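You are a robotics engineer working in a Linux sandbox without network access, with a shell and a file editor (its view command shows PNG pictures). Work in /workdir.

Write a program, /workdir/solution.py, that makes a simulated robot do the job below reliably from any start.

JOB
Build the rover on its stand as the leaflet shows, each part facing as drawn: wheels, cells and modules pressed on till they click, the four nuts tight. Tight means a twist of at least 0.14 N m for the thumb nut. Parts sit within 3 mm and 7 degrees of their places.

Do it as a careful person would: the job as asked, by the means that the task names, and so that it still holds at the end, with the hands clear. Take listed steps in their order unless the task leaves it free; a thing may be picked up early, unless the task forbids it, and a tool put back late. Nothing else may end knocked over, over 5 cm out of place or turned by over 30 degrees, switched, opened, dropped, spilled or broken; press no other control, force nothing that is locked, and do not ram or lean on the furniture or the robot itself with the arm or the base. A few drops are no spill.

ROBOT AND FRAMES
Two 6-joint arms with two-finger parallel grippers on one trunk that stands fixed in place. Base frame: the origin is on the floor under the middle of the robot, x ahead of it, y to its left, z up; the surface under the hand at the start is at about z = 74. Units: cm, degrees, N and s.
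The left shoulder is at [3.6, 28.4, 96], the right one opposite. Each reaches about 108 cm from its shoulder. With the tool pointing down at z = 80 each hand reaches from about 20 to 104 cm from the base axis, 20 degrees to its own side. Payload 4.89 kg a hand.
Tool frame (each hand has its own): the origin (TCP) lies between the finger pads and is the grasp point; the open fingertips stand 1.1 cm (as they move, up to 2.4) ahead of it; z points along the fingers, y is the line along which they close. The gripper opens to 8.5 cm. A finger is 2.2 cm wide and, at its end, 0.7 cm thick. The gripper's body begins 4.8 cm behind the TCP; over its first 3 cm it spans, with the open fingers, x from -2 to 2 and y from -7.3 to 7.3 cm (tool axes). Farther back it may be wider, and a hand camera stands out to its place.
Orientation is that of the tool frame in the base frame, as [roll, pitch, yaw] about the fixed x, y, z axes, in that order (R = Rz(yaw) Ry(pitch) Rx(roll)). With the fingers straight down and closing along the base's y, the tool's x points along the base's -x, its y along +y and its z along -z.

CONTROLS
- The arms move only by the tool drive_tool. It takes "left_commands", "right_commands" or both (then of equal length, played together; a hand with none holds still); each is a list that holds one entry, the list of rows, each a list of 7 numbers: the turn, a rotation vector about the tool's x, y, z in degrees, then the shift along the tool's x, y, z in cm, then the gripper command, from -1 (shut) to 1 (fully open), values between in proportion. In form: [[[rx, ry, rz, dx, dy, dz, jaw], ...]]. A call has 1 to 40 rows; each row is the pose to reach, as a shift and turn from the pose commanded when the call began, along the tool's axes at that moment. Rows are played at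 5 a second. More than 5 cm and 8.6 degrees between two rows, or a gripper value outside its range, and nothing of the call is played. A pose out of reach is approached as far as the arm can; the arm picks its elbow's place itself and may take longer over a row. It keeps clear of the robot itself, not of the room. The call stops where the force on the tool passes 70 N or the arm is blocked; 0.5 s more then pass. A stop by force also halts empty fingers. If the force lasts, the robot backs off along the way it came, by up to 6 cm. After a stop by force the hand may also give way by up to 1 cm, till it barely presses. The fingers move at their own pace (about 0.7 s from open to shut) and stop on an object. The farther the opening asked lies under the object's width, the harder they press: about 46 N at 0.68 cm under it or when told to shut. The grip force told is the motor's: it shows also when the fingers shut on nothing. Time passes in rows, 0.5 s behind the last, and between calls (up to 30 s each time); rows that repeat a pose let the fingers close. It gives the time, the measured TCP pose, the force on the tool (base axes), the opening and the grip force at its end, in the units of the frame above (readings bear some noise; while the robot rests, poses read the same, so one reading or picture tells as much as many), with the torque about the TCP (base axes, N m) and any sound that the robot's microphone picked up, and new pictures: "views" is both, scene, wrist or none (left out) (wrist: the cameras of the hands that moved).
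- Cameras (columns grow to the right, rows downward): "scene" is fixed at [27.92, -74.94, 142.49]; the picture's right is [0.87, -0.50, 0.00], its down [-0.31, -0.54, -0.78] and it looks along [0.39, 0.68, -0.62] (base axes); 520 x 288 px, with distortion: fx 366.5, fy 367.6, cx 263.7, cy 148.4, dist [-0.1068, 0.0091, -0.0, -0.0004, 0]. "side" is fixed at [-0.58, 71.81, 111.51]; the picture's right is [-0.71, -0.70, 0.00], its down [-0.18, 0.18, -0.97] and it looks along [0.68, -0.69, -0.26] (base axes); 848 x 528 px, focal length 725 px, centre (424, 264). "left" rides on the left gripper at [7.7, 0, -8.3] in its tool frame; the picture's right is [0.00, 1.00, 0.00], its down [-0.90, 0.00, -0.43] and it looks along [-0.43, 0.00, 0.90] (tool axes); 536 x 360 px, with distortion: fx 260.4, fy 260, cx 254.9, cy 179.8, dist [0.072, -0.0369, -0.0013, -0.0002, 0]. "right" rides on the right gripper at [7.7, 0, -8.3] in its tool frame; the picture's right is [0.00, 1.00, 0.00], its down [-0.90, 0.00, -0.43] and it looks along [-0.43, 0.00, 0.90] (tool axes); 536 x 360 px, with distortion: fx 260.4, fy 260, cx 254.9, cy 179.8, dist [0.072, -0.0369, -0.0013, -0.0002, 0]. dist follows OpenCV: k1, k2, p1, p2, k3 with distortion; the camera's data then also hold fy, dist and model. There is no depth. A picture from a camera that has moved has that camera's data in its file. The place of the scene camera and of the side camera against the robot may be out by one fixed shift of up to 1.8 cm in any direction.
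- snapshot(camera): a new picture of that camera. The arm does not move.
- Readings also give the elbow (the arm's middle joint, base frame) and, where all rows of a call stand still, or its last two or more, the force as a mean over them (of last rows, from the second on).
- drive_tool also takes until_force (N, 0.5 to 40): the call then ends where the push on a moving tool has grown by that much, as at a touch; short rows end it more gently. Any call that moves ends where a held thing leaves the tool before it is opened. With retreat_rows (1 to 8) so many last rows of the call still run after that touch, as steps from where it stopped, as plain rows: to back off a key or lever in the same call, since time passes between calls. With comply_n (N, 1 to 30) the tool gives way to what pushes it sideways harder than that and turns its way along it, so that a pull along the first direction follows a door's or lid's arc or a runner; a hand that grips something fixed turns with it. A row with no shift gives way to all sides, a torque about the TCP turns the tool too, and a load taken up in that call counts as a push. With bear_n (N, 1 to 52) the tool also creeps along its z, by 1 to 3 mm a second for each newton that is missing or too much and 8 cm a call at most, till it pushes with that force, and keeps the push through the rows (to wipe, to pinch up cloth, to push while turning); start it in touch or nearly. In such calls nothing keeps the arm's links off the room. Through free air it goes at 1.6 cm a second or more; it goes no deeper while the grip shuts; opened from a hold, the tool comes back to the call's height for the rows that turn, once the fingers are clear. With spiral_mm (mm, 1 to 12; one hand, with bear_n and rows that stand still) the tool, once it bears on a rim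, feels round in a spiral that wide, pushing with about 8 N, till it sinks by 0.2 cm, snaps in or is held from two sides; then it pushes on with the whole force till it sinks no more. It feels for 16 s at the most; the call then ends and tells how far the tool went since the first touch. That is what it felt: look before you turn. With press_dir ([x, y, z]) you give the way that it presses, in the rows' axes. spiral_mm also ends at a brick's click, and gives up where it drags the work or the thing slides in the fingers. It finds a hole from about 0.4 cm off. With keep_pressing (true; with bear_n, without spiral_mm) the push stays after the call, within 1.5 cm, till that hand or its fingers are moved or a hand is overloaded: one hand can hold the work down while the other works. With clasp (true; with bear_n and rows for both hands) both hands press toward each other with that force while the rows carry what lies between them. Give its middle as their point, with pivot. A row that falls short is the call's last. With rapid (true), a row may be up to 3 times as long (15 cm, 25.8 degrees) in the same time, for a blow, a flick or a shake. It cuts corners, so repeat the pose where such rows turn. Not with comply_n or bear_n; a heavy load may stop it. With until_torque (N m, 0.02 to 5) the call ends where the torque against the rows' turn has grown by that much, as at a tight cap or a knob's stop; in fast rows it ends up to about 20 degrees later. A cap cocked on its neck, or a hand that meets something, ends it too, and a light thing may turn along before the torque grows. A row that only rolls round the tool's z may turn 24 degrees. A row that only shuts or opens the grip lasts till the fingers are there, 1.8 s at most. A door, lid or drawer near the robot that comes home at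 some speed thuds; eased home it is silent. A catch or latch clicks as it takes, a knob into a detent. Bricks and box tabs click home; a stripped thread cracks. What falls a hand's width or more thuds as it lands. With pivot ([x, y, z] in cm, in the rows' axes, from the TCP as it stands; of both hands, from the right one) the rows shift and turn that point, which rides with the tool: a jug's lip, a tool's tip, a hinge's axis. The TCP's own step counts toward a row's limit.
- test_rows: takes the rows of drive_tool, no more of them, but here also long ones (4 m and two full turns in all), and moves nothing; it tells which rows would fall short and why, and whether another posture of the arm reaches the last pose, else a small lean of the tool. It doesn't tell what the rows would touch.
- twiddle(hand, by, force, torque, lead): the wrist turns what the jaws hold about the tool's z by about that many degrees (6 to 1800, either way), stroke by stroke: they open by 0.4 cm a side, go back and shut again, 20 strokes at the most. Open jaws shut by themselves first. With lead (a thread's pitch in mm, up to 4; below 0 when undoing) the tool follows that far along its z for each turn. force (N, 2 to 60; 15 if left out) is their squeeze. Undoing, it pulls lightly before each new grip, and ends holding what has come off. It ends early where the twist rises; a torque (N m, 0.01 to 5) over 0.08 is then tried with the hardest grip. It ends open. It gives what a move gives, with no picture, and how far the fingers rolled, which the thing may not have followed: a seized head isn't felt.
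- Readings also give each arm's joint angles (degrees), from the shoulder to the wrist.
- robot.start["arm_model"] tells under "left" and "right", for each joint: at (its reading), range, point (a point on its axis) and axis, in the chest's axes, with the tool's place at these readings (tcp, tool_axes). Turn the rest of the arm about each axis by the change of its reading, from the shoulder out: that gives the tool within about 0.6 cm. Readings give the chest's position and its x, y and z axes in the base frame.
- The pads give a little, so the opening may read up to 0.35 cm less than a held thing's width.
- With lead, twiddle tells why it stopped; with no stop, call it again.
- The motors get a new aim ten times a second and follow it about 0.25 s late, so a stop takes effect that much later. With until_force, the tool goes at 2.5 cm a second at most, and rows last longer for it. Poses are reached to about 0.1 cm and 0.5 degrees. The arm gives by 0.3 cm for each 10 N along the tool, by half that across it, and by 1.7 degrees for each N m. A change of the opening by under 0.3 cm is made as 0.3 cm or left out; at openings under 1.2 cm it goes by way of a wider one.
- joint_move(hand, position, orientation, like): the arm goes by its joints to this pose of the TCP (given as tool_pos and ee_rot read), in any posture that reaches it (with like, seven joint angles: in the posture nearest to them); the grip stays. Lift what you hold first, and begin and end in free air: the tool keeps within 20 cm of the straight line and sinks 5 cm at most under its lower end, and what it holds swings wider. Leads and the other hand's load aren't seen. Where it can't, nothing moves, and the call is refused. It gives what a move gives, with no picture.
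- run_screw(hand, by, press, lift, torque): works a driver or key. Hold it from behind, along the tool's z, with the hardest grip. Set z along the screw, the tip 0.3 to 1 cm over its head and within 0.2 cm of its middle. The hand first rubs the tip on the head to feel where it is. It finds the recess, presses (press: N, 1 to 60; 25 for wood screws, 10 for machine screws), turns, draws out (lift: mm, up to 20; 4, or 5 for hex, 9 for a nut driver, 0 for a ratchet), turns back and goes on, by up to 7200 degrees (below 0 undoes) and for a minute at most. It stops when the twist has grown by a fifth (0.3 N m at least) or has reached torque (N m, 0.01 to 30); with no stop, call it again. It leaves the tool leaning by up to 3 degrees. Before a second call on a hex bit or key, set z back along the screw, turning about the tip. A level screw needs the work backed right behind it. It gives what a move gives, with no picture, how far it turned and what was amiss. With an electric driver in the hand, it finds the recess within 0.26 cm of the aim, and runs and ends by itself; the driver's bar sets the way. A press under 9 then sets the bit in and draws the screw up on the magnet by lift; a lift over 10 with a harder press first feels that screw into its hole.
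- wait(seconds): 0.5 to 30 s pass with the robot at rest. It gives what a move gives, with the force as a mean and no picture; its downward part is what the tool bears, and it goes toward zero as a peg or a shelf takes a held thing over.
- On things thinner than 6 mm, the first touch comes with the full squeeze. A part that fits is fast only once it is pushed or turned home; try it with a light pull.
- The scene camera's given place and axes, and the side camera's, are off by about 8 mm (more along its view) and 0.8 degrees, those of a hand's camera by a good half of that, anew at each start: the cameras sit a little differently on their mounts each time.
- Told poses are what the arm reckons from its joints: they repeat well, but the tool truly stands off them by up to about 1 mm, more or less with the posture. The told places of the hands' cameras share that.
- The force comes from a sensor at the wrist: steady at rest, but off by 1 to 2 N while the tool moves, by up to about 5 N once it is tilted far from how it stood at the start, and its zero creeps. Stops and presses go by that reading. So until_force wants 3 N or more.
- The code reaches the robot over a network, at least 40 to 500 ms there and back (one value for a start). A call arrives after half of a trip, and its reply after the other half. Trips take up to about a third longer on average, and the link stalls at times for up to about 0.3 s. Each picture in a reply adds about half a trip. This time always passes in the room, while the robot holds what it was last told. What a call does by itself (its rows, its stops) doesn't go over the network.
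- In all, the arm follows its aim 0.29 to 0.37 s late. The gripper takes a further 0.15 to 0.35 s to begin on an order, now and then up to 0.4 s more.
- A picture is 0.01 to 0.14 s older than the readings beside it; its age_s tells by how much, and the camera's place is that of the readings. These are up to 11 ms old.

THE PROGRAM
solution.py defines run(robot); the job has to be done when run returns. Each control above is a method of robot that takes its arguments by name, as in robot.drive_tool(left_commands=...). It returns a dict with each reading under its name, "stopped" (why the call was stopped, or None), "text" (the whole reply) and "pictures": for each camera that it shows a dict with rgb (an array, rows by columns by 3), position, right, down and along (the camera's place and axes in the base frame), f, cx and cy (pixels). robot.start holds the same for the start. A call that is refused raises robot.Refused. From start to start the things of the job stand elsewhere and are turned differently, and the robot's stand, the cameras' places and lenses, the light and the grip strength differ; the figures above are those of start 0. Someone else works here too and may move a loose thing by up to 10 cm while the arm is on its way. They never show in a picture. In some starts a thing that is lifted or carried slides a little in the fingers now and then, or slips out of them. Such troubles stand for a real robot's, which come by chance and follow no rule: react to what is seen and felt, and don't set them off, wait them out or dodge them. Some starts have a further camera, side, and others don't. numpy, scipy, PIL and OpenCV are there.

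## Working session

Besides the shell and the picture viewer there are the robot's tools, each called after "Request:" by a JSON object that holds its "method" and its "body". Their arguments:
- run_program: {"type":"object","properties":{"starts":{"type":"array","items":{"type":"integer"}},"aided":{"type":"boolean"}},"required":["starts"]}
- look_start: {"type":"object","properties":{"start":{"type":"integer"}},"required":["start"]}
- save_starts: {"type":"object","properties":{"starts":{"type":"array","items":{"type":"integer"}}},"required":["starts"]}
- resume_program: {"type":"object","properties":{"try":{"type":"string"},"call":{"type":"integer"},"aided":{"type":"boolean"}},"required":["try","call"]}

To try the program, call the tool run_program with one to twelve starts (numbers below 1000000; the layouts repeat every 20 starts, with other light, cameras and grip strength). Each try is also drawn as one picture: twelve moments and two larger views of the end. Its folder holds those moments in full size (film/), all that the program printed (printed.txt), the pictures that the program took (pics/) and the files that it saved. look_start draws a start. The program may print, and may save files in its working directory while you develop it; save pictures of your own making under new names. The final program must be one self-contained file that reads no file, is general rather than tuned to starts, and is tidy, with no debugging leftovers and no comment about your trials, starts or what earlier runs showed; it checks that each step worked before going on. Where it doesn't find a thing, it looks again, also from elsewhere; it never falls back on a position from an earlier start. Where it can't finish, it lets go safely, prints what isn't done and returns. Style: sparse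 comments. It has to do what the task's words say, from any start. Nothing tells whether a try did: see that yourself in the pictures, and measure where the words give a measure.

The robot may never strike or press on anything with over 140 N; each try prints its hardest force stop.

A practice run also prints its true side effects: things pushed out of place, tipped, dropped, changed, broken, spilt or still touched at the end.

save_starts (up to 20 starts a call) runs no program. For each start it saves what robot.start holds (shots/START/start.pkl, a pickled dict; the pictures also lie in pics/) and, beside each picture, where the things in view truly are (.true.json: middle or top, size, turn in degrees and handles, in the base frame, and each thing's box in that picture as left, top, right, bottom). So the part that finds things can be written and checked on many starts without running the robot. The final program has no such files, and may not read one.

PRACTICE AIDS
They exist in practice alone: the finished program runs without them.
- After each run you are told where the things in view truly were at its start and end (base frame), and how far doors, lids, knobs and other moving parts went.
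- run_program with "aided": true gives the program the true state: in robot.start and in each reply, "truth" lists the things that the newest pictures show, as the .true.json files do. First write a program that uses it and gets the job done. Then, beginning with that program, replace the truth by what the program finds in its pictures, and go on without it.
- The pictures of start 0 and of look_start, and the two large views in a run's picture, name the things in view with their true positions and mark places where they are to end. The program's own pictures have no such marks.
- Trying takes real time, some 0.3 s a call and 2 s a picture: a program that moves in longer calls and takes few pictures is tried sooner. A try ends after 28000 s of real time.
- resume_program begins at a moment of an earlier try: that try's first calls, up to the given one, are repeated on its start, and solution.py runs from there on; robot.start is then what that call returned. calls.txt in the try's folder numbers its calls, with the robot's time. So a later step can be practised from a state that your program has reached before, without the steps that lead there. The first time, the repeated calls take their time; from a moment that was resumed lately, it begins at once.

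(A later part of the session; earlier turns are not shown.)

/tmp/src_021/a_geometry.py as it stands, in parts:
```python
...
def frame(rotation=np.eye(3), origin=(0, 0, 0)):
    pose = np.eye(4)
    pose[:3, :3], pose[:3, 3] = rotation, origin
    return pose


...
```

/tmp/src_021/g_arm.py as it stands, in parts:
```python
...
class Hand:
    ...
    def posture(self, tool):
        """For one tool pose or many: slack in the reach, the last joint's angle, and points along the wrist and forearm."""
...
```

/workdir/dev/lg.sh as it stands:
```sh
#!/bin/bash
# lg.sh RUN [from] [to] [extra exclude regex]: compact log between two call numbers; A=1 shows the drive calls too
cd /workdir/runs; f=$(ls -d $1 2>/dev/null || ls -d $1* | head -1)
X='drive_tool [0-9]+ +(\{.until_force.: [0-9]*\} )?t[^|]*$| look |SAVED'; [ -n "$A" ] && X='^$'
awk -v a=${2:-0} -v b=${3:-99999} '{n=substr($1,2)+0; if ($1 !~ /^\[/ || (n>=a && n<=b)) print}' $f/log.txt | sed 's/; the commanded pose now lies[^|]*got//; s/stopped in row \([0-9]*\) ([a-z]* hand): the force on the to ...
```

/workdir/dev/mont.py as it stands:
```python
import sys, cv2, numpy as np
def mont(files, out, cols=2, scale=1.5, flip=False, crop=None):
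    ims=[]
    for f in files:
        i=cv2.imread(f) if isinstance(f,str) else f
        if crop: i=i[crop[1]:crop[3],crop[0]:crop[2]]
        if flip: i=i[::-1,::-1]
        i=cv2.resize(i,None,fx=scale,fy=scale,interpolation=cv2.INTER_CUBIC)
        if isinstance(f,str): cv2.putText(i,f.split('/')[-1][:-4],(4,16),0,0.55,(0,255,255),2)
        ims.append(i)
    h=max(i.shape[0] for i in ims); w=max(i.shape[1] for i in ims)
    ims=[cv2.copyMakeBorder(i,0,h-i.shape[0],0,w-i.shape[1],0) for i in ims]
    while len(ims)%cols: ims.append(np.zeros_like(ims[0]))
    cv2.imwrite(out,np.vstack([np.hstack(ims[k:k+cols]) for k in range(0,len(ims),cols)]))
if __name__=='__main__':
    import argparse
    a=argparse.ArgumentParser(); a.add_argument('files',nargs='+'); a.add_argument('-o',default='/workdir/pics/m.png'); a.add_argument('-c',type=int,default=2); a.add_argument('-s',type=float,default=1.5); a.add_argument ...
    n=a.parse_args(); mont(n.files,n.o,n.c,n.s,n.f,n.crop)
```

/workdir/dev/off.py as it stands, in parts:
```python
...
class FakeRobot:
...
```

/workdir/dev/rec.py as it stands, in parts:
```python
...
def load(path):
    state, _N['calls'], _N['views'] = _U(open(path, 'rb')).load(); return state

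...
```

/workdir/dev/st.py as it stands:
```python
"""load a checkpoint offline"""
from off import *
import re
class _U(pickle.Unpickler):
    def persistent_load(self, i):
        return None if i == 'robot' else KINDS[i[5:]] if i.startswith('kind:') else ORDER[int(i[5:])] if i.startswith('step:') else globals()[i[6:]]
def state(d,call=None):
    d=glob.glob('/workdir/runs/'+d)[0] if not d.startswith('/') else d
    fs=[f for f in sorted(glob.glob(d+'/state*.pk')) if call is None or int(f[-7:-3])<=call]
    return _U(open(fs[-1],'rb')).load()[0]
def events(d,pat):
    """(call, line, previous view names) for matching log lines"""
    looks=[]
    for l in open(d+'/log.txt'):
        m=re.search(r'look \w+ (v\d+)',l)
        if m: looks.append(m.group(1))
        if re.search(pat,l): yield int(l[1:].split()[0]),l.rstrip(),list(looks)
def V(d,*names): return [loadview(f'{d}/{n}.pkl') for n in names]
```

```bash
cd /workdir && cat dev/off.py dev/t20.py dev/t18.py; df -h /workdir /tmp | cat
```

```text
"""offline helpers"""
import sys,glob,pickle,json,time,os; sys.path.insert(0,'/workdir/dev')
import numpy as np
for _f in sorted(glob.glob('/workdir/src/[a-z]_*.py')): exec(compile(open(_f).read(),_f,'exec'))
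from mont import mont
def log(*a): pass
def dtw(a, b):
    t = twist_between(a, b); return 'd%s r%s' % (t[3:].round(3), np.degrees(t[:3]).round(2))
np.set_printoptions(precision=3,suppress=True,linewidth=170)
SURVEYS={int(d.split('start')[1]):d for d in sorted(glob.glob('/workdir/runs/00[67]_start*'))}
def loadview(f,mounts=None):
    p=pickle.load(open(f,'rb')); r=p['reading']; hand=p['hand']
    v=View(p,mounts[hand] if mounts else p['mount'],frame(Rotation.from_euler('xyz',r[hand+'_ee_rot'],degrees=True).as_matrix(),r[hand+'_tool_pos']),r[hand+'_opening']); v.name=f.split('/')[-1][:-4]; v.side=hand; v.extra=p; return v
def loadrun(d,mounts=None): return [loadview(f,mounts) for f in sorted(glob.glob(d+'/v*.pkl'))]
def show(p): return '%s %s'%(p[:3,3].round(3),Rotation.from_matrix(p[:3,:3]).as_euler('xyz',degrees=True).round(2))
def bgr(v): return np.clip(255*(np.maximum(v.image,0)*v.table/255)**0.75,0,255)[:,:,::-1].astype(np.uint8)
def draw(v,items,scenery=(),size=420,r=None,c=None):
    """items: [(shape,pose)]; zoomed on the first"""
    E=[(Edges(v,sh,pose,scenery,2),pose) for sh,pose in items]
    e,pose=E[0]
    uv=v.project(apply(pose,e.points)) if len(e.points) else v.project(pose[None,:3,3]); c=(uv.min(0)+uv.max(0))/2 if c is None else c; r=r or max(np.ptp(uv,axis=0).max()/2*1.25,15); s=size/2/r
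    M=np.array([[-s,0,size/2+s*c[0]],[0,-s,size/2+s*c[1]]])
    im=cv2.warpAffine(bgr(v),M,(size,size),flags=cv2.INTER_CUBIC)
    for e,pose in E:
      if len(e.points):
        uv=v.project(apply(pose,e.points)); _,w,_=e.match(apply(pose,e.points),0.8)
        for p,n,ww in zip(uv,e.normal,w):
          t=n[::-1]*(1,-1); a,b=[tuple(int(16*q) for q in M@np.r_[p+k*t,1]) for k in(-.8,.8)]
          cv2.line(im,a,b,(0,255,0) if ww>.25 else (255,0,255),1,cv2.LINE_AA,4)
    cv2.putText(im,getattr(v,'name',''),(4,14),0,.5,(0,255,255),1)
    return im
def truth(s):
    out={}
    for f in glob.glob(f'/workdir/shots/{s}/pics/*.true.json'):
        for t in json.load(open(f))['things']: out[(t['name'],tuple(t['centre']))]=t
    return list(out.values())
class FakeRobot:
    def __init__(self,s): self.start=pickle.load(open(f'/workdir/shots/{s}/start.pkl','rb'))
def loadbench(s,file='det.pkl'):
    stand,rim,leaf,parts=pickle.load(open('/workdir/dev/'+file,'rb'))[s]
    b=Bench.__new__(Bench); b.stand,b.rim,b.leaflet,b.built=stand,rim,Shape(*leaf),[Part(KINDS['chassis'],stand)]; b.leaflet_skin=b.leaflet.skin(1.0); b.ground=b.survey_ground()
    b.failed=[]; b.loose=[Part(KINDS[n],KINDS[n].squared(p)) for n,p in parts]; return b
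from t18 import *
from multiprocessing import Pool
import warnings; warnings.simplefilter('ignore')
def one(seed):
    r=np.random.default_rng(seed); s=r.choice([8,10,11,12,13,14]); w=state('020_start%d'%s,45); b=w.bench; H=w.hands
    i=r.integers(len(ORDER)); step=ORDER[i]; k=step.kind
    if k.name=='deck': return None
    for st in ORDER[:i]:
        seat=st.seat(b); b.built.append(Part(st.kind,seat.pose)); b.loose.remove(next(p for p in b.loose if p.kind is st.kind))
    b.ground=b.survey_ground(); part=next(p for p in b.loose if p.kind is k)
    others=Shape.union(b.scenery(part)); rests=resting(k)[1]
    want=r.choice(['near','near','aboard'])
    for _ in range(3000):
        pose=spin(Z,r.uniform(0,360))@rests[r.integers(len(rests))]
        xy=r.uniform((-16,-30),(16,30))
        pose=moved(pose,apply(b.stand,(*xy,0))-apply(pose,k.middle)); sk=apply(pose,k.skin)
        if want=='near':
            pose=shift(0,0,TABLE-sk[:,2].min())@pose; d=others.distance(apply(pose,k.skin[::2])).min()
            if 0<d<0.6 and (np.abs(xy)>(8.5,5)).any(): break
        else:
            pose=b.ground.settle(k,pose[None])[0]; sk=apply(pose,k.skin); d=others.distance(sk)
            low=sk[d<0.12]
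            if sk[:,2].min()>TABLE+2.3 and d.min()>-0.08 and len(low)>3:
                m=apply(pose,k.middle)[:2]
                try:
                    if ConvexHull(low[:,:2]-m,qhull_options='QJ').equations[:,2].max()<0.1: break
                except Exception: pass
    else: return None
    part.pose=k.squared(pose); rel=inverse(b.stand)@part.pose
    try: txt=chain(b,part,step.seat(b),H)
    except Exception as e:
        import traceback; txt='ERR '+traceback.format_exc()
    return seed,s,i,k.name,want,apply(rel,k.middle).round(1),rel[2,:3].round(1),txt
if __name__=='__main__':
    R=[x for x in Pool(2).map(one,list(map(int,sys.argv[1:])) if len(sys.argv)>3 else range(int(sys.argv[1]),int(sys.argv[2])),1) if x]
    for want in('near','aboard'):
        Q=[x for x in R if x[4]==want]; bad=[x for x in Q if 'NONE' in x[-1] or 'ERR' in x[-1] or x[-1].count('>')>5]
        print(want,len(Q),'shoved',sum('shove' in x[-1] for x in Q),'bad',len(bad))
        for x in bad: print('  ',*x[:4],*x[5:7],x[-1][:200])
from st import *
def chain(b,part,seat,H):
    txt=[]; t=time.time()
    for n in range(5):
        p,h=plan(b,[part],seat,H)
        if not h.hand:
            t0=time.time(); s=shove(b,p,H)
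            if not s.hand: txt.append('NONE'); break
            d=(s.end-s.start)[:3,3]; txt.append('shove %s %s tilt %d z%.1f %.1fs'%(p.kind.name,d[:2].round(1),angle(s.start[:3,2],-Z),s.start[2,3],time.time()-t0)); p.pose=shift(d-0.3*unit(d))@p.pose; continue
        pl=h.target.place
        txt.append('%s%s%.1f(%d/%d)%s'%('' if p is part else '['+p.kind.name+']',h.hand.name[0],h.cost,angle(h.start[:3,2],-Z),angle(h.end[:3,2],-Z),'' if pl is seat else 'slot' if pl.depth else 'tab'))
        if pl is seat: break
        p.pose=pl.pose if pl.depth else b.ground.settle(p.kind,pl.pose[None].copy())[0]
    return ' > '.join(txt)+' %.0fs'%(time.time()-t)
if __name__=='__main__':
    print({k.name:len(grasps(k)[0]) for k in KINDS.values() if k.grips})
    w=state('020_start9',451); b=w.bench; step=next(s for s in ORDER if s not in w.done)
    n=Part(KINDS['nut'],shift(48.54,2.18,75.27)@spin(X,180)); b.loose.append(n); print(chain(b,n,step.seat(b),w.hands))
    w=state('020_start12',470); b=w.bench; step=next(s for s in ORDER if s not in w.done)
    n=Part(KINDS['board'],frame(Rotation.from_euler('xyz',[0.47,-20.64,-92.89],degrees=True).as_matrix(),(47.182,-20.271,74.73))); b.loose.append(n); print(chain(b,n,step.seat(b),w.hands))
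    w=state('020_start15',455); b=w.bench; step=next(s for s in ORDER if s not in w.done); b.loose+=[p for p in state('020_start15',42).bench.loose if p.kind.name=='driver']
    n=next(p for p in b.loose if p.kind.name=='driver'); p0=n.pose; print(chain(b,n,step.seat(b),w.hands))
    w=state('020_start15',42); b=w.bench;
    n=next(p for p in b.loose if p.kind.name=='driver'); print(chain(b,n,None,w.hands)[:200])
    w=state('020_start14',399); print([show(p.pose) for p in w.bench.loose if p.kind.name=='nut'])
Filesystem      Size  Used Avail Use% Mounted on
/dev/vda        252G   11G   71G  13% /
/dev/vda        252G   11G   71G  13% /
```

```bash
cd /workdir && cp -r src /tmp/src_022 && grep -h "leant" runs/022_start27/log.txt | cut -c1-520 | head -5; grep -h "would meet" runs/022_start2[14]/log.txt | cut -c1-420; cat dev/t22.py
```

```text
[564 2705s]    l drive_tool 7 {'until_force': 15} t1899 [75.6  -4.46 79.09] F [0.4 0.7 0.1] T [-0.09  0.1  -0.05] w 4.4 g 48.2 | the left forearm leant on something, up to 42 N | hardest press of base, trunk or arm so far: 42 N
[565 2716s]    l drive_tool 6  t1901 [75.64 -4.52 79.23] F [0.1 0.8 0.3] T [-0.08  0.1  -0.05] w 4.4 g 48.7 | the left forearm leant on something, up to 67 N | hardest press of base, trunk or arm so far: 67 N
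[566 2726s]    l drive_tool 6  t1903 [75.7  -4.63 79.38] F [ 0.6  0.2 -0.5] T [-0.03  0.07  0.01] w 4.4 g 48.4 | the left forearm leant on something, up to 105 N | hardest press of base, trunk or arm so far: 105 N
[567 2733s]    l drive_tool 6  t1905 [75.73 -4.8  79.6 ] F [ 0.   0.1 -0.8] T [-0.03 -0.01  0.02] w 4.4 g 48.9 | the left forearm leant on something, up to 130 N | hardest press of base, trunk or arm so far: 130 N | stops so far: 1 | stopped in row 4 (left hand): the arm was blocked (forearm on something outside); the commanded pose is now the measured one
[568 2741s]    l drive_tool 21  t1910 [68.07 45.65 77.62] F [0.7 2.  0.6] T [-0.22 -0.06  0.15] w 4.4 g 48.8 | the left forearm leant on something, up to 53 N | hardest press of base, trunk or arm so far: 130 N | stops so far: 1
[501 2678s]    r drive_tool 16  t1866 [44.68 15.78 82.08] F [ 3.5  0.9 -4.6] T [-0.38 -0.19 -0.27] w 2.6 g 38.0 | right hand out of reach, approached as far as the arm can: row 14 (row 14: the arm would meet the other arm; short by 1.5 cm and 0.0 degrees)
[473 2208s]    l drive_tool 14  t1476 [ 36.98 -34.72  82.95] F [ 1.2  0.  -1.6] T [ 0.    0.06 -0.01] w 3.6 g 0.0 | left hand out of reach, approached as far as the arm can: row 9 (row 9: the arm would meet the other arm; short by 0.1 cm and 10.0 degrees)
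import re,glob,sys
for d in sorted(glob.glob('/workdir/runs/02[0-9]_start*')+glob.glob('/workdir/runs/019_start*')):
    if len(sys.argv)>1 and d.split('/')[-1]<sys.argv[1]: continue
    kind=None; out={}; prev=None
    for l in open(d+'/log.txt'):
        m=re.search(r'plan (\w+) .*(seat|layover)$',l)
        if m: kind=m.group(1) if m.group(2)=='seat' else None; prev=None
        m=re.search(r'left (-?[\d.]+) F (-?[\d.]+) d.*(True|False)',l)
        if m and kind in('wheel','board','driver','sonar','radio','cell'):
            if m.group(3)=='True' and prev: out.setdefault(kind,[]).append('%s@%s'%(prev[1],prev[0])); kind=None
            prev=m.groups()
    print(d.split('/')[-1].ljust(12),' | '.join('%s %s'%(k,' '.join(v)) for k,v in out.items() if k!='cell'))
```

```bash
cd /workdir && for r in 022_start25 022_start36; do W=170 A=1 dev/lg.sh $r 522 580 ' look |SAVED' | grep -E 'plan|left -?[0-9]|SETBACK|CHECK' | head -40; done
```

```text
[522] CHECK driver d[0.068 0.005 0.125] r[0.97 -1.12 0.12] [0.14 1.48] 0.46 True
[522] plan sonar [66.944 -21.14 75.159] [3.19 -89.3 139.73] right 2.74 [68.935 -22.643 76.841] [179.96 29.3 -37.1] -> [56.07 -8.945 77.757] [-179.88 -59.99 179.88] layove
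[528] plan sonar [66.909 -21.119 75.205] [62.34 -89.99 80.65] right 2.76 [68.917 -22.633 76.857] [179.99 30. -37.02] -> [56.07 -8.945 77.757] [-179.88 -59.99 179.88] layo
[536] left 1.68 F 0.0 d[0.02 -0.031 1.676] r[0.18 0.07 -0.01] False
[538] left 0.41 F -0.4 d[0.01 -0.011 0.406] r[-0.22 -0.03 -0.12] False
[538] left 0.41 F -0.4 d[0.01 -0.011 0.406] r[-0.22 -0.03 -0.12] False
[539] left -0.00 F 1.1 d[0.03 -0.001 -0.004] r[-0.27 -0.03 -0.03] False
[542] plan sonar [54.449 -8.959 75.236] [-0.33 -0.05 -0.05] right 0.26 [54.687 -8.941 78.354] [-179.67 0.05 179.95] -> [47.651 7.793 84.561] [179.95 -0.03 -179.4] seat
[546] plan sonar [54.448 -8.951 75.204] [-0.01 0.01 -0.22] right 0.24 [54.688 -8.951 78.322] [-179.99 -0.01 179.78] -> [47.651 7.793 84.561] [179.95 -0.03 -179.4] seat
[554] left 1.56 F 0.0 d[0.038 -0.022 1.558] r[-0.06 5.04 0.12] False
[556] left 0.54 F 5.0 d[-0.012 -0.042 0.538] r[-0.12 -0.16 0.11] False
[557] left 0.54 F 14.2 d[-0.012 -0.032 0.538] r[-0.02 -0.26 0.12] False
[558] left 0.54 F 25.5 d[-0.012 -0.022 0.538] r[-0.12 -0.36 0.11] False
[559] left 0.45 F 35.5 d[0.058 -0.012 0.448] r[-0.12 -0.46 0.01] False
[560] left 0.02 F 37.7 d[0.068 0.038 0.018] r[-0.12 -0.26 0.11] False
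[561] left -1.08 F 23.7 d[-0.092 0.108 -1.082] r[-0.22 0.33 0.1] False
[562] left -1.20 F 32.4 d[-0.132 0.108 -1.202] r[0.08 0.04 0.23] False
[563] left -1.26 F 43.0 d[-0.172 0.148 -1.262] r[0.48 -0.16 0.26] False
[564] left -1.27 F 50.6 d[-0.082 0.178 -1.272] r[0.88 -0.36 0.39] False
[566] left 1.66 F 0.0 d[-0.053 -0.095 1.66] r[-0.12 -0.16 0.56] False
[568] left 0.39 F 0.6 d[0.037 0.035 0.39] r[-0.12 -0.16 0.06] False
[569] left -0.16 F 0.8 d[0.037 0.015 -0.16] r[-0.12 -0.16 0.06] False
[570] left -0.66 F 0.6 d[0.037 0.045 -0.66] r[-0.12 -0.16 0.06] False
[571] left -1.03 F 2.8 d[0.017 0.025 -1.03] r[-0.12 -0.16 0.06] False
[572] left -1.04 F 14.0 d[0.017 0.035 -1.04] r[-0.12 0.04 0.06] False
[573] left -1.17 F 23.0 d[-0.143 0.065 -1.17] r[-0.12 0.44 0.06] False
[574] left -1.22 F 32.7 d[-0.123 0.095 -1.22] r[0.08 0.24 0.17] False
[575] left -1.26 F 41.8 d[-0.103 0.135 -1.26] r[0.38 -0.06 0.3] False
[576] left -1.33 F 51.5 d[-0.123 0.155 -1.33] r[0.97 -0.36 0.35] False
[578] left 0.81 F 0.0 d[0.042 -0.031 0.811] r[-0.17 -9.78 0.25] False
[578] left 0.81 F 0.0 d[0.042 -0.031 0.811] r[-0.17 -9.78 0.25] False
[579] left 0.29 F 0.3 d[0.042 -0.031 0.291] r[-0.17 -9.78 0.25] False
[580] left -0.13 F -0.6 d[0.052 -0.021 -0.129] r[-0.17 -9.78 0.25] False
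[525] CHECK driver d[0.056 -0.013 0.127] r[0.41 0.69 0.24] [0.14 0.84] 0.47 True
[525] plan sonar [52.574 10.052 75.196] [127.85 -89.43 83.02] right 0.05 [54.035 10.942 76.984] [-179.55 -0.35 -149.13] -> [56.26 26.315 76.998] [-180. 0. -135.] layover
[530] plan sonar [52.569 10.09 75.197] [167.23 -89.98 43.3] right 0.03 [54.034 10.954 76.994] [-180. -0.02 -149.47] -> [56.26 26.315 76.998] [-180. 0. -135.] layover
[538] left 0.99 F 0.0 d[-0.012 0.003 0.993] r[0.1 -0.16 -0.31] False
[543] plan sonar [55.022 25.113 75.2] [28.48 -89.91 -163.79] left 2.35 [57.128 27.198 76.709] [-179.94 -44.92 -135.35] -> [75.719 -4.238 78.174] [179.97 44.95 -179.98] la
[548] plan sonar [55.004 25.121 75.21] [161.48 -89.98 63.44] left 2.35 [57.104 27.216 76.715] [-179.99 -45.01 -135.09] -> [75.719 -4.238 78.174] [179.97 44.95 -179.98] la
[556] left 1.73 F 0.0 d[-0.036 -0.002 1.729] r[-0.12 0.01 0.18] False
[558] left 0.43 F -0.4 d[-0.026 0.008 0.429] r[-0.12 0.11 0.18] False
[558] left 0.43 F -0.4 d[-0.026 0.008 0.429] r[-0.12 0.11 0.18] False
[559] left 0.06 F 2.8 d[-0.016 0.018 0.059] r[-0.05 -0.09 0.26] False
[562] plan sonar [77.191 -4.219 75.263] [0.1 -0.16 -179.78] right 0.75 [76.959 -4.215 78.382] [-179.9 -0.16 -179.78] -> [62.692 12.931 84.572] [-179.92 0.12 1.11] seat
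[567] plan sonar [77.23 -4.216 75.201] [0. 0. -178.91] right 0.75 [76.99 -4.221 78.319] [-180. 0. -178.91] -> [62.692 12.931 84.572] [-179.92 0.12 1.11] seat
[576] left 1.60 F 0.0 d[-0.239 -0.035 1.602] r[0. -2.99 -0.17] False
[578] left 0.55 F 3.7 d[0.001 0.005 0.552] r[-0.06 0.01 -0.16] False
[579] left 0.42 F 9.6 d[0.021 0.045 0.422] r[-0.06 0.01 -0.16] False
[580] left 0.37 F 20.0 d[0.031 0.055 0.372] r[0.04 0.11 -0.17] False
```

```bash
cd /workdir && python3 dev/t22.py 020; for r in 022_start21 022_start22 022_start37; do W=120 A=1 dev/lg.sh $r 400 900 ' look |SAVED' | grep -E 'plan (sonar|radio|board|driver).*|left -?[0-9]' | awk '/plan/{printf "\n%s %s: ", $1,$3} /left -?[0-9]/ && !/plan/{printf "%s/%s%s ", $3,$5,($NF=="True"?"*":"")}' | grep '\*'; done
```

```text
020_start10  wheel 24.6@0.06 12.4@0.08 | board 12.4@0.45 | driver 20.2@0.27 | sonar 11.9@0.45 | radio 12.3@0.35
020_start11  wheel 13.5@0.13 38.7@-0.51 | board 12.8@0.44 | driver 13.0@0.38 | sonar 23.7@0.47 | radio 13.5@0.35
020_start12  wheel 12.5@0.06 12.8@0.05 | board 13.6@0.52 | driver 13.0@0.41 | sonar 13.8@0.46 | radio 22.2@0.32
020_start13  wheel 23.8@0.07 21.0@-0.00 | board 32.1@0.55 | driver 29.7@0.37 | sonar 31.1@0.46 | radio 18.0@0.27
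020_start14  wheel 26.3@0.03 11.2@0.05 | board 31.0@0.32 | driver 19.6@0.31 | sonar 14.6@0.58 | radio 19.8@0.31
020_start15  wheel 12.7@0.15 10.2@0.06 | board 11.2@0.39
020_start8   wheel 45.9@-0.16 9.6@0.09 | board 20.8@0.55 | driver 21.0@0.43 | sonar 30.3@0.43 | radio 10.1@0.38
020_start9   wheel 23.4@0.03 10.1@0.04
021_start1   
021_start17  
022_start20  wheel 23.0@0.06 23.2@0.07
022_start21  wheel 12.6@0.17 21.6@0.00 | board 22.7@0.53 | driver 12.6@0.39 | sonar 18.6@0.32 | radio 18.6@0.17
022_start22  wheel 24.8@0.03 26.4@0.01 | board 29.6@0.30 | driver 30.4@0.33 | sonar 14.3@0.50 | radio 17.4@0.19
022_start23  wheel 12.2@0.09 11.3@0.08 | board 14.8@0.55 | driver 13.7@0.37 | sonar 12.0@0.27 | radio 12.5@0.42
022_start24  wheel 11.4@0.03 11.6@0.05 | board 15.7@0.57 | driver 13.5@0.41 | sonar 12.6@0.41 | radio 11.5@0.36
022_start25  wheel 25.2@0.06 49.9@-0.59 | board 14.3@0.54 | driver 16.9@0.19
022_start26  wheel 25.4@0.10 23.7@0.01
022_start27  wheel 9.8@0.07 10.2@0.06 | board 27.1@0.54 | driver 18.5@0.34 | sonar 22.9@0.53 | radio 9.8@0.37
022_start36  wheel 12.5@0.11 22.8@0.00 | board 28.3@0.31 | driver 29.3@0.28
022_start37  wheel 22.3@0.09 10.7@0.02 | board 16.3@0.25 | driver 19.1@0.30 | sonar 23.4@0.56 | radio 10.9@0.39
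022_start38  wheel 20.9@0.02 8.2@0.04
022_start39  wheel 10.8@0.14 20.6@-0.01 | board 19.8@0.44 | driver 12.9@0.48 | sonar 27.4@0.24 | radio 17.5@0.35
[451] board: 1.74/0.0 0.66/5.5 0.55/14.5 0.53/22.7 0.06/23.8* 
[530] driver: 1.56/0.0 0.61/6.4 0.39/12.6 0.11/16.1* 
[579] sonar: 1.64/0.0 0.67/5.3 0.54/13.1 0.32/18.6 -0.04/22.4* 
[644] radio: 1.63/0.0 0.47/2.2 0.37/10.1 0.17/18.6 -0.11/23.2* 
[495] board: 1.68/0.0 0.67/5.2 0.54/14.0 0.32/18.7 0.30/29.6 -0.04/32.8* 
[539] driver: 1.38/0.0 0.58/5.9 0.49/14.0 0.35/21.0 0.33/30.4 -0.11/32.2* 
[601] sonar: 1.48/0.0 0.58/5.5 0.50/14.3 -0.00/14.8* 
[643] radio: 1.56/0.0 0.45/1.4 0.34/10.0 0.19/17.4 -0.14/21.5* 
[479] board: 1.70/0.0 0.64/5.1 0.53/11.9 0.25/16.3 0.02/23.3* 
[527] driver: 1.58/0.0 0.60/6.6 0.53/11.8 0.30/19.1 0.01/21.6* 
[588] sonar: 1.71/0.0 0.70/5.5 0.58/14.5 0.56/23.4 -0.00/23.8* 
[632] radio: 1.71/0.0 0.56/4.1 0.39/10.9 -0.04/13.3* 
```

```bash
cd /workdir/dev && cat > t27.py <<'EOF'
from st import *
import re
def pose_of(d,name):
    v=pickle.load(open(f'{d}/{name}.pkl','rb')); return v
for run,call,hn in (('022_start21',501,1),('022_start24',473,0)):
    d=glob.glob('/workdir/runs/'+run)[0]
    w=state(run,call); 
    for c,l,_ in events(d,'plan '):
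        if c<call: last=l
    print(last)
    for l in open(d+'/calls.txt'):
        if l.startswith(str(call)+' ') or l.startswith(str(call)+':') : print(l[:300])
EOF
OMP_NUM_THREADS=1 python3 t27.py; cd ..; W=200 A=1 dev/lg.sh 022_start21 498 503; W=200 A=1 dev/lg.sh 022_start24 470 475
```

```text
[494 2665s] plan driver [45.933 15.051 74.783] [ -2.39  80.93 -92.73] right 3.24 [45.936 13.398 76.893] [179.6   20.94 -90.51] -> [44.659 15.746 76.545] [180. -60. -45.] layover
501 1866.4 s drive_tool

[472 2207s] plan nut [ 37.42  -34.527  74.245] [-28.77  -0.    92.56] left 1.13 [ 36.881 -34.551  76.993] [ 180.     28.77 -177.44] -> [64.347 17.481 83.241] [179.96  -0.13 165.56] seat
473 1476.5 s drive_tool

[498] r drive_tool 4 t1860 [45.97 13.39 76.98] F [-2.3 0. -0.3] T [0.02 -0.26 -0.12] w 2.6 g 37.5 
[499] look right v152 [-45.97 -13.39 -76.98] age 0.031
[499] hold [-0.783 0.011 2.619] [-179.74 -59.77 -0.25] pre d[0.003 -0.005 -0.] r[-0.03 0.4 -0.05] free d[0.03 0. -0.031] r[0. 0.42 -0.] 0.45
[500] r drive_tool 5 t1862 [45.94 13.38 79.94] F [-2. 0.4 -1.5] T [0.01 -0.26 -0.13] w 2.6 g 38.0 
[501] r drive_tool 16 t1866 [44.68 15.78 82.08] F [3.5 0.9 -4.6] T [-0.38 -0.19 -0.27] w 2.6 g 38.0 | right hand out of reach, approached as far as the arm can: row 14 (row 14: the arm would meet the 
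[501] SETBACK the right hand falls short
[502] r drive_tool 18 t1871 [45.87 13.4 77.97] F [-2. 0.2 -1.1] T [0.01 -0.25 -0.11] w 2.6 g 37.5 
[503] look right v153 [-45.87 -13.4 -77.97] age 0.049
[503] review d[-0.031 0.009 0.002] r[0.09 0.2 -0.01] aside 0.028 0.42 0.45
[503] left 1.00 F 0.0 d[-0.093 0.023 1.001] r[-0.19 0.29 -0.24] False
[470] look left v145 [-37.17 34.69 -82.79] age 0.088
[471] l drive_tool 14 t1473 [37.12 -35. 82.91] F [0.6 0.9 -0.1] T [-0.14 0.07 0.02] w 8.51 g 0.1 
[472] look left v146 [-37.12 35. -82.91] age 0.102
[472] inspected nut d[0.326 0.552 -0.218] r[3.54 4.95 76.17] [37.42 -34.527 74.245] [-28.77 -0. 92.56] [2.66 0.29 0.93]
[472] plan nut [37.42 -34.527 74.245] [-28.77 -0. 92.56] left 1.13 [36.881 -34.551 76.993] [180. 28.77 -177.44] -> [64.347 17.481 83.241] [179.96 -0.13 165.56] seat
[473] l drive_tool 14 t1476 [36.98 -34.72 82.95] F [1.2 0. -1.6] T [0. 0.06 -0.01] w 3.6 g 0.0 | left hand out of reach, approached as far as the arm can: row 9 (row 9: the arm would meet the other ar
[473] SETBACK the left hand falls short
[474] l drive_tool 8 t1479 [36.68 -35.3 87.43] F [1.5 0.4 -1.7] T [-0.08 0.1 -0.03] w 3.6 g 0.1 
[474] SAVED 474 ==== 14 nut
[474] plan nut [37.42 -34.527 74.245] [-28.77 -0. 92.56] left 1.35 [36.881 -34.551 76.993] [180. -28.77 2.56] -> [62.701 17.905 83.245] [179.96 -0.13 165.56] seat
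[475] l drive_tool 13 t1483 [37.06 -34.76 82.7] F [0.9 0.6 -0.5] T [-0.09 0.1 0.01] w 8.51 g 0.1 
```

```bash
cd /workdir/dev && cat > t27.py <<'EOF'
from st import *
def P(xyz,rpy): return frame(Rotation.from_euler('xyz',rpy,degrees=True).as_matrix(),xyz)
for run,call,hn,pose in (('022_start21',501,1,P([44.68,15.78,82.08],[180,-60,-45])),('022_start24',473,0,P([36.98,-34.72,82.95],[180,28.77,-170]))):
    w=state(run,call); h=w.hands[hn]; o=w.hands[1-hn]
    L=h.posture(pose)[2]; M=o.posture(o.park)[2]
    print(L.round(1)); print(M.round(1))
    D=np.linalg.norm(L[:,None]-M[None],axis=-1); print(D.min(),np.unravel_index(D.argmin(),D.shape))
    print('own base',h.base,'other base',o.base, np.linalg.norm(L-o.base,axis=1).round(1))
print(FakeRobot(0).start['arm_model'])
EOF
OMP_NUM_THREADS=1 python3 t27.py; grep -A3 -E '^(501) ' ../runs/022_start21/calls.txt | head
```

```text
[[ 29.9  30.6  94.2]
 [ 27.3  25.9  96.8]
 [ 24.8  21.1  99.5]
 [ 25.6  22.7  98.6]
 [ 31.5  19.5  98.6]
 [ 37.4  16.4  98.6]
 [ 37.4  16.4  98.6]
 [ 33.6   9.3 104.3]
 [ 29.8   2.2 109.9]
 [ 26.   -4.8 115.6]
 [ 22.2 -11.9 121.2]]
[[ 42.   58.  132.2]
 [ 37.7  53.8 132.2]
 [ 33.3  49.7 132.2]
 [ 34.8  51.1 132.2]
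 [ 30.1  55.9 132.2]
 [ 25.5  60.7 132.2]
 [ 25.5  60.7 132.2]
 [ 18.5  54.  133.3]
 [ 11.4  47.3 134.5]
 [  4.4  40.5 135.6]
 [ -2.6  33.8 136.8]]
42.664779220860694 (np.int64(0), np.int64(2))
own base [  5.98 -41.99  96.  ] other base [ 5.98 42.01 96.  ] [26.5 26.8 28.3 27.7 34.1 40.7 40.7 43.6 48.4 54.6 61.7]
[[ 25.5 -36.7 104.2]
 [ 23.1 -31.3 103.4]
 [ 20.8 -25.8 102.7]
 [ 21.5 -27.6 102.9]
 [ 27.7 -25.  102.9]
 [ 33.9 -22.3 102.9]
 [ 33.9 -22.3 102.9]
 [ 30.4 -14.2 107.2]
 [ 26.9  -6.2 111.6]
 [ 23.4   1.9 115.9]
 [ 19.9  10.  120.2]]
[[ 42.  -58.  132.2]
 [ 37.7 -53.9 132.2]
 [ 33.4 -49.7 132.2]
 [ 34.8 -51.1 132.2]
 [ 30.2 -55.9 132.2]
 [ 25.5 -60.7 132.2]
 [ 25.5 -60.7 132.2]
 [ 18.5 -54.  133.4]
 [ 11.5 -47.3 134.5]
 [  4.5 -40.5 135.7]
 [ -2.5 -33.8 136.8]]
31.870561061442107 (np.int64(0), np.int64(2))
own base [ 5.983 42.012 96.   ] other base [  6.017 -41.988  96.   ] [21.8 21.5 22.9 22.3 28.4 34.8 34.8 38.6 44.3 51.2 59. ]
{'left': {'at': [9.79, 0.38, 0.0, 96.36, 96.75, 89.98, 9.83], 'range': [[-170.0, 170.0], [-95.0, 112.0], [0.0, 0.0], [2.0, 164.0], [-66.0, 273.0], [-170.0, 170.0], [-175.0, 175.0]], 'point': [[6.0, 42.0, 0.0], [3.65, 28.4, 0.0], [3.65, 28.4, 0.0], [6.16, 41.26, 42.5], [44.52, 34.64, 37.9], [42.36, 22.13, 37.9], [52.22, 20.42, 27.9]], 'axis': [[0.0, 0.0, -1.0], [0.17, 0.9854, 0.0], [0.0, 0.0, 0.0], [0.17, 0.9854, 0.0], [-0.17, -0.9854, 0.0], [0.9854, -0.17, 0.0001], [0.0, 0.0003, 1.0]], 'slides': [False, False, False, False, False, False, False], 'tcp': [52.22, 20.42, 13.69], 'tool_axes': [[-1.0, -0.0007, 0.0], [-0.0007, 1.0, -0.0003], [0.0, -0.0003, -1.0]]}, 'right': {'at': [5.25, 7.95, 0.0, 93.91, 101.84, 89.97, 5.2], 'range': [[-170.0, 170.0], [-95.0, 112.0], [0.0, 0.0], [2.0, 164.0], [-66.0, 273.0], [-170.0, 170.0], [-175.0, 175.0]], 'point':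 [[6.0, -42.0, 0.0], [4.74, -28.26, 0.0], [4.74, -28.26, 0.0], [11.79, -40.77, 42.09], [49.99, -37.26, 34.04], [48.83, -24.61, 34.04], [58.79, -23.69, 24.03]], 'axis': [[0.0, 0.0, 1.0], [-0.0914, 0.9958, 0.0], [0.0, 0.0, 0.0], [-0.0914, 0.9958, 0.0], [0.0914, -0.9958, 0.0], [-0.9958, -0.0914, 0.0003], [-0.0003, 0.0005, -1.0]], 'slides': [False, False, False, False, False, False, False], 'tcp': [58.78, -23.68, 9.83], 'tool_axes': [[-1.0, -0.0007, 0.0003], [-0.0007, 1.0, 0.0005], [-0.0003, 0.0005, -1.0]]}}
501 1866.4 s drive_tool
502 1871.1 s drive_tool
503 1871.6 s snapshot
504 1874.0 s drive_tool
```

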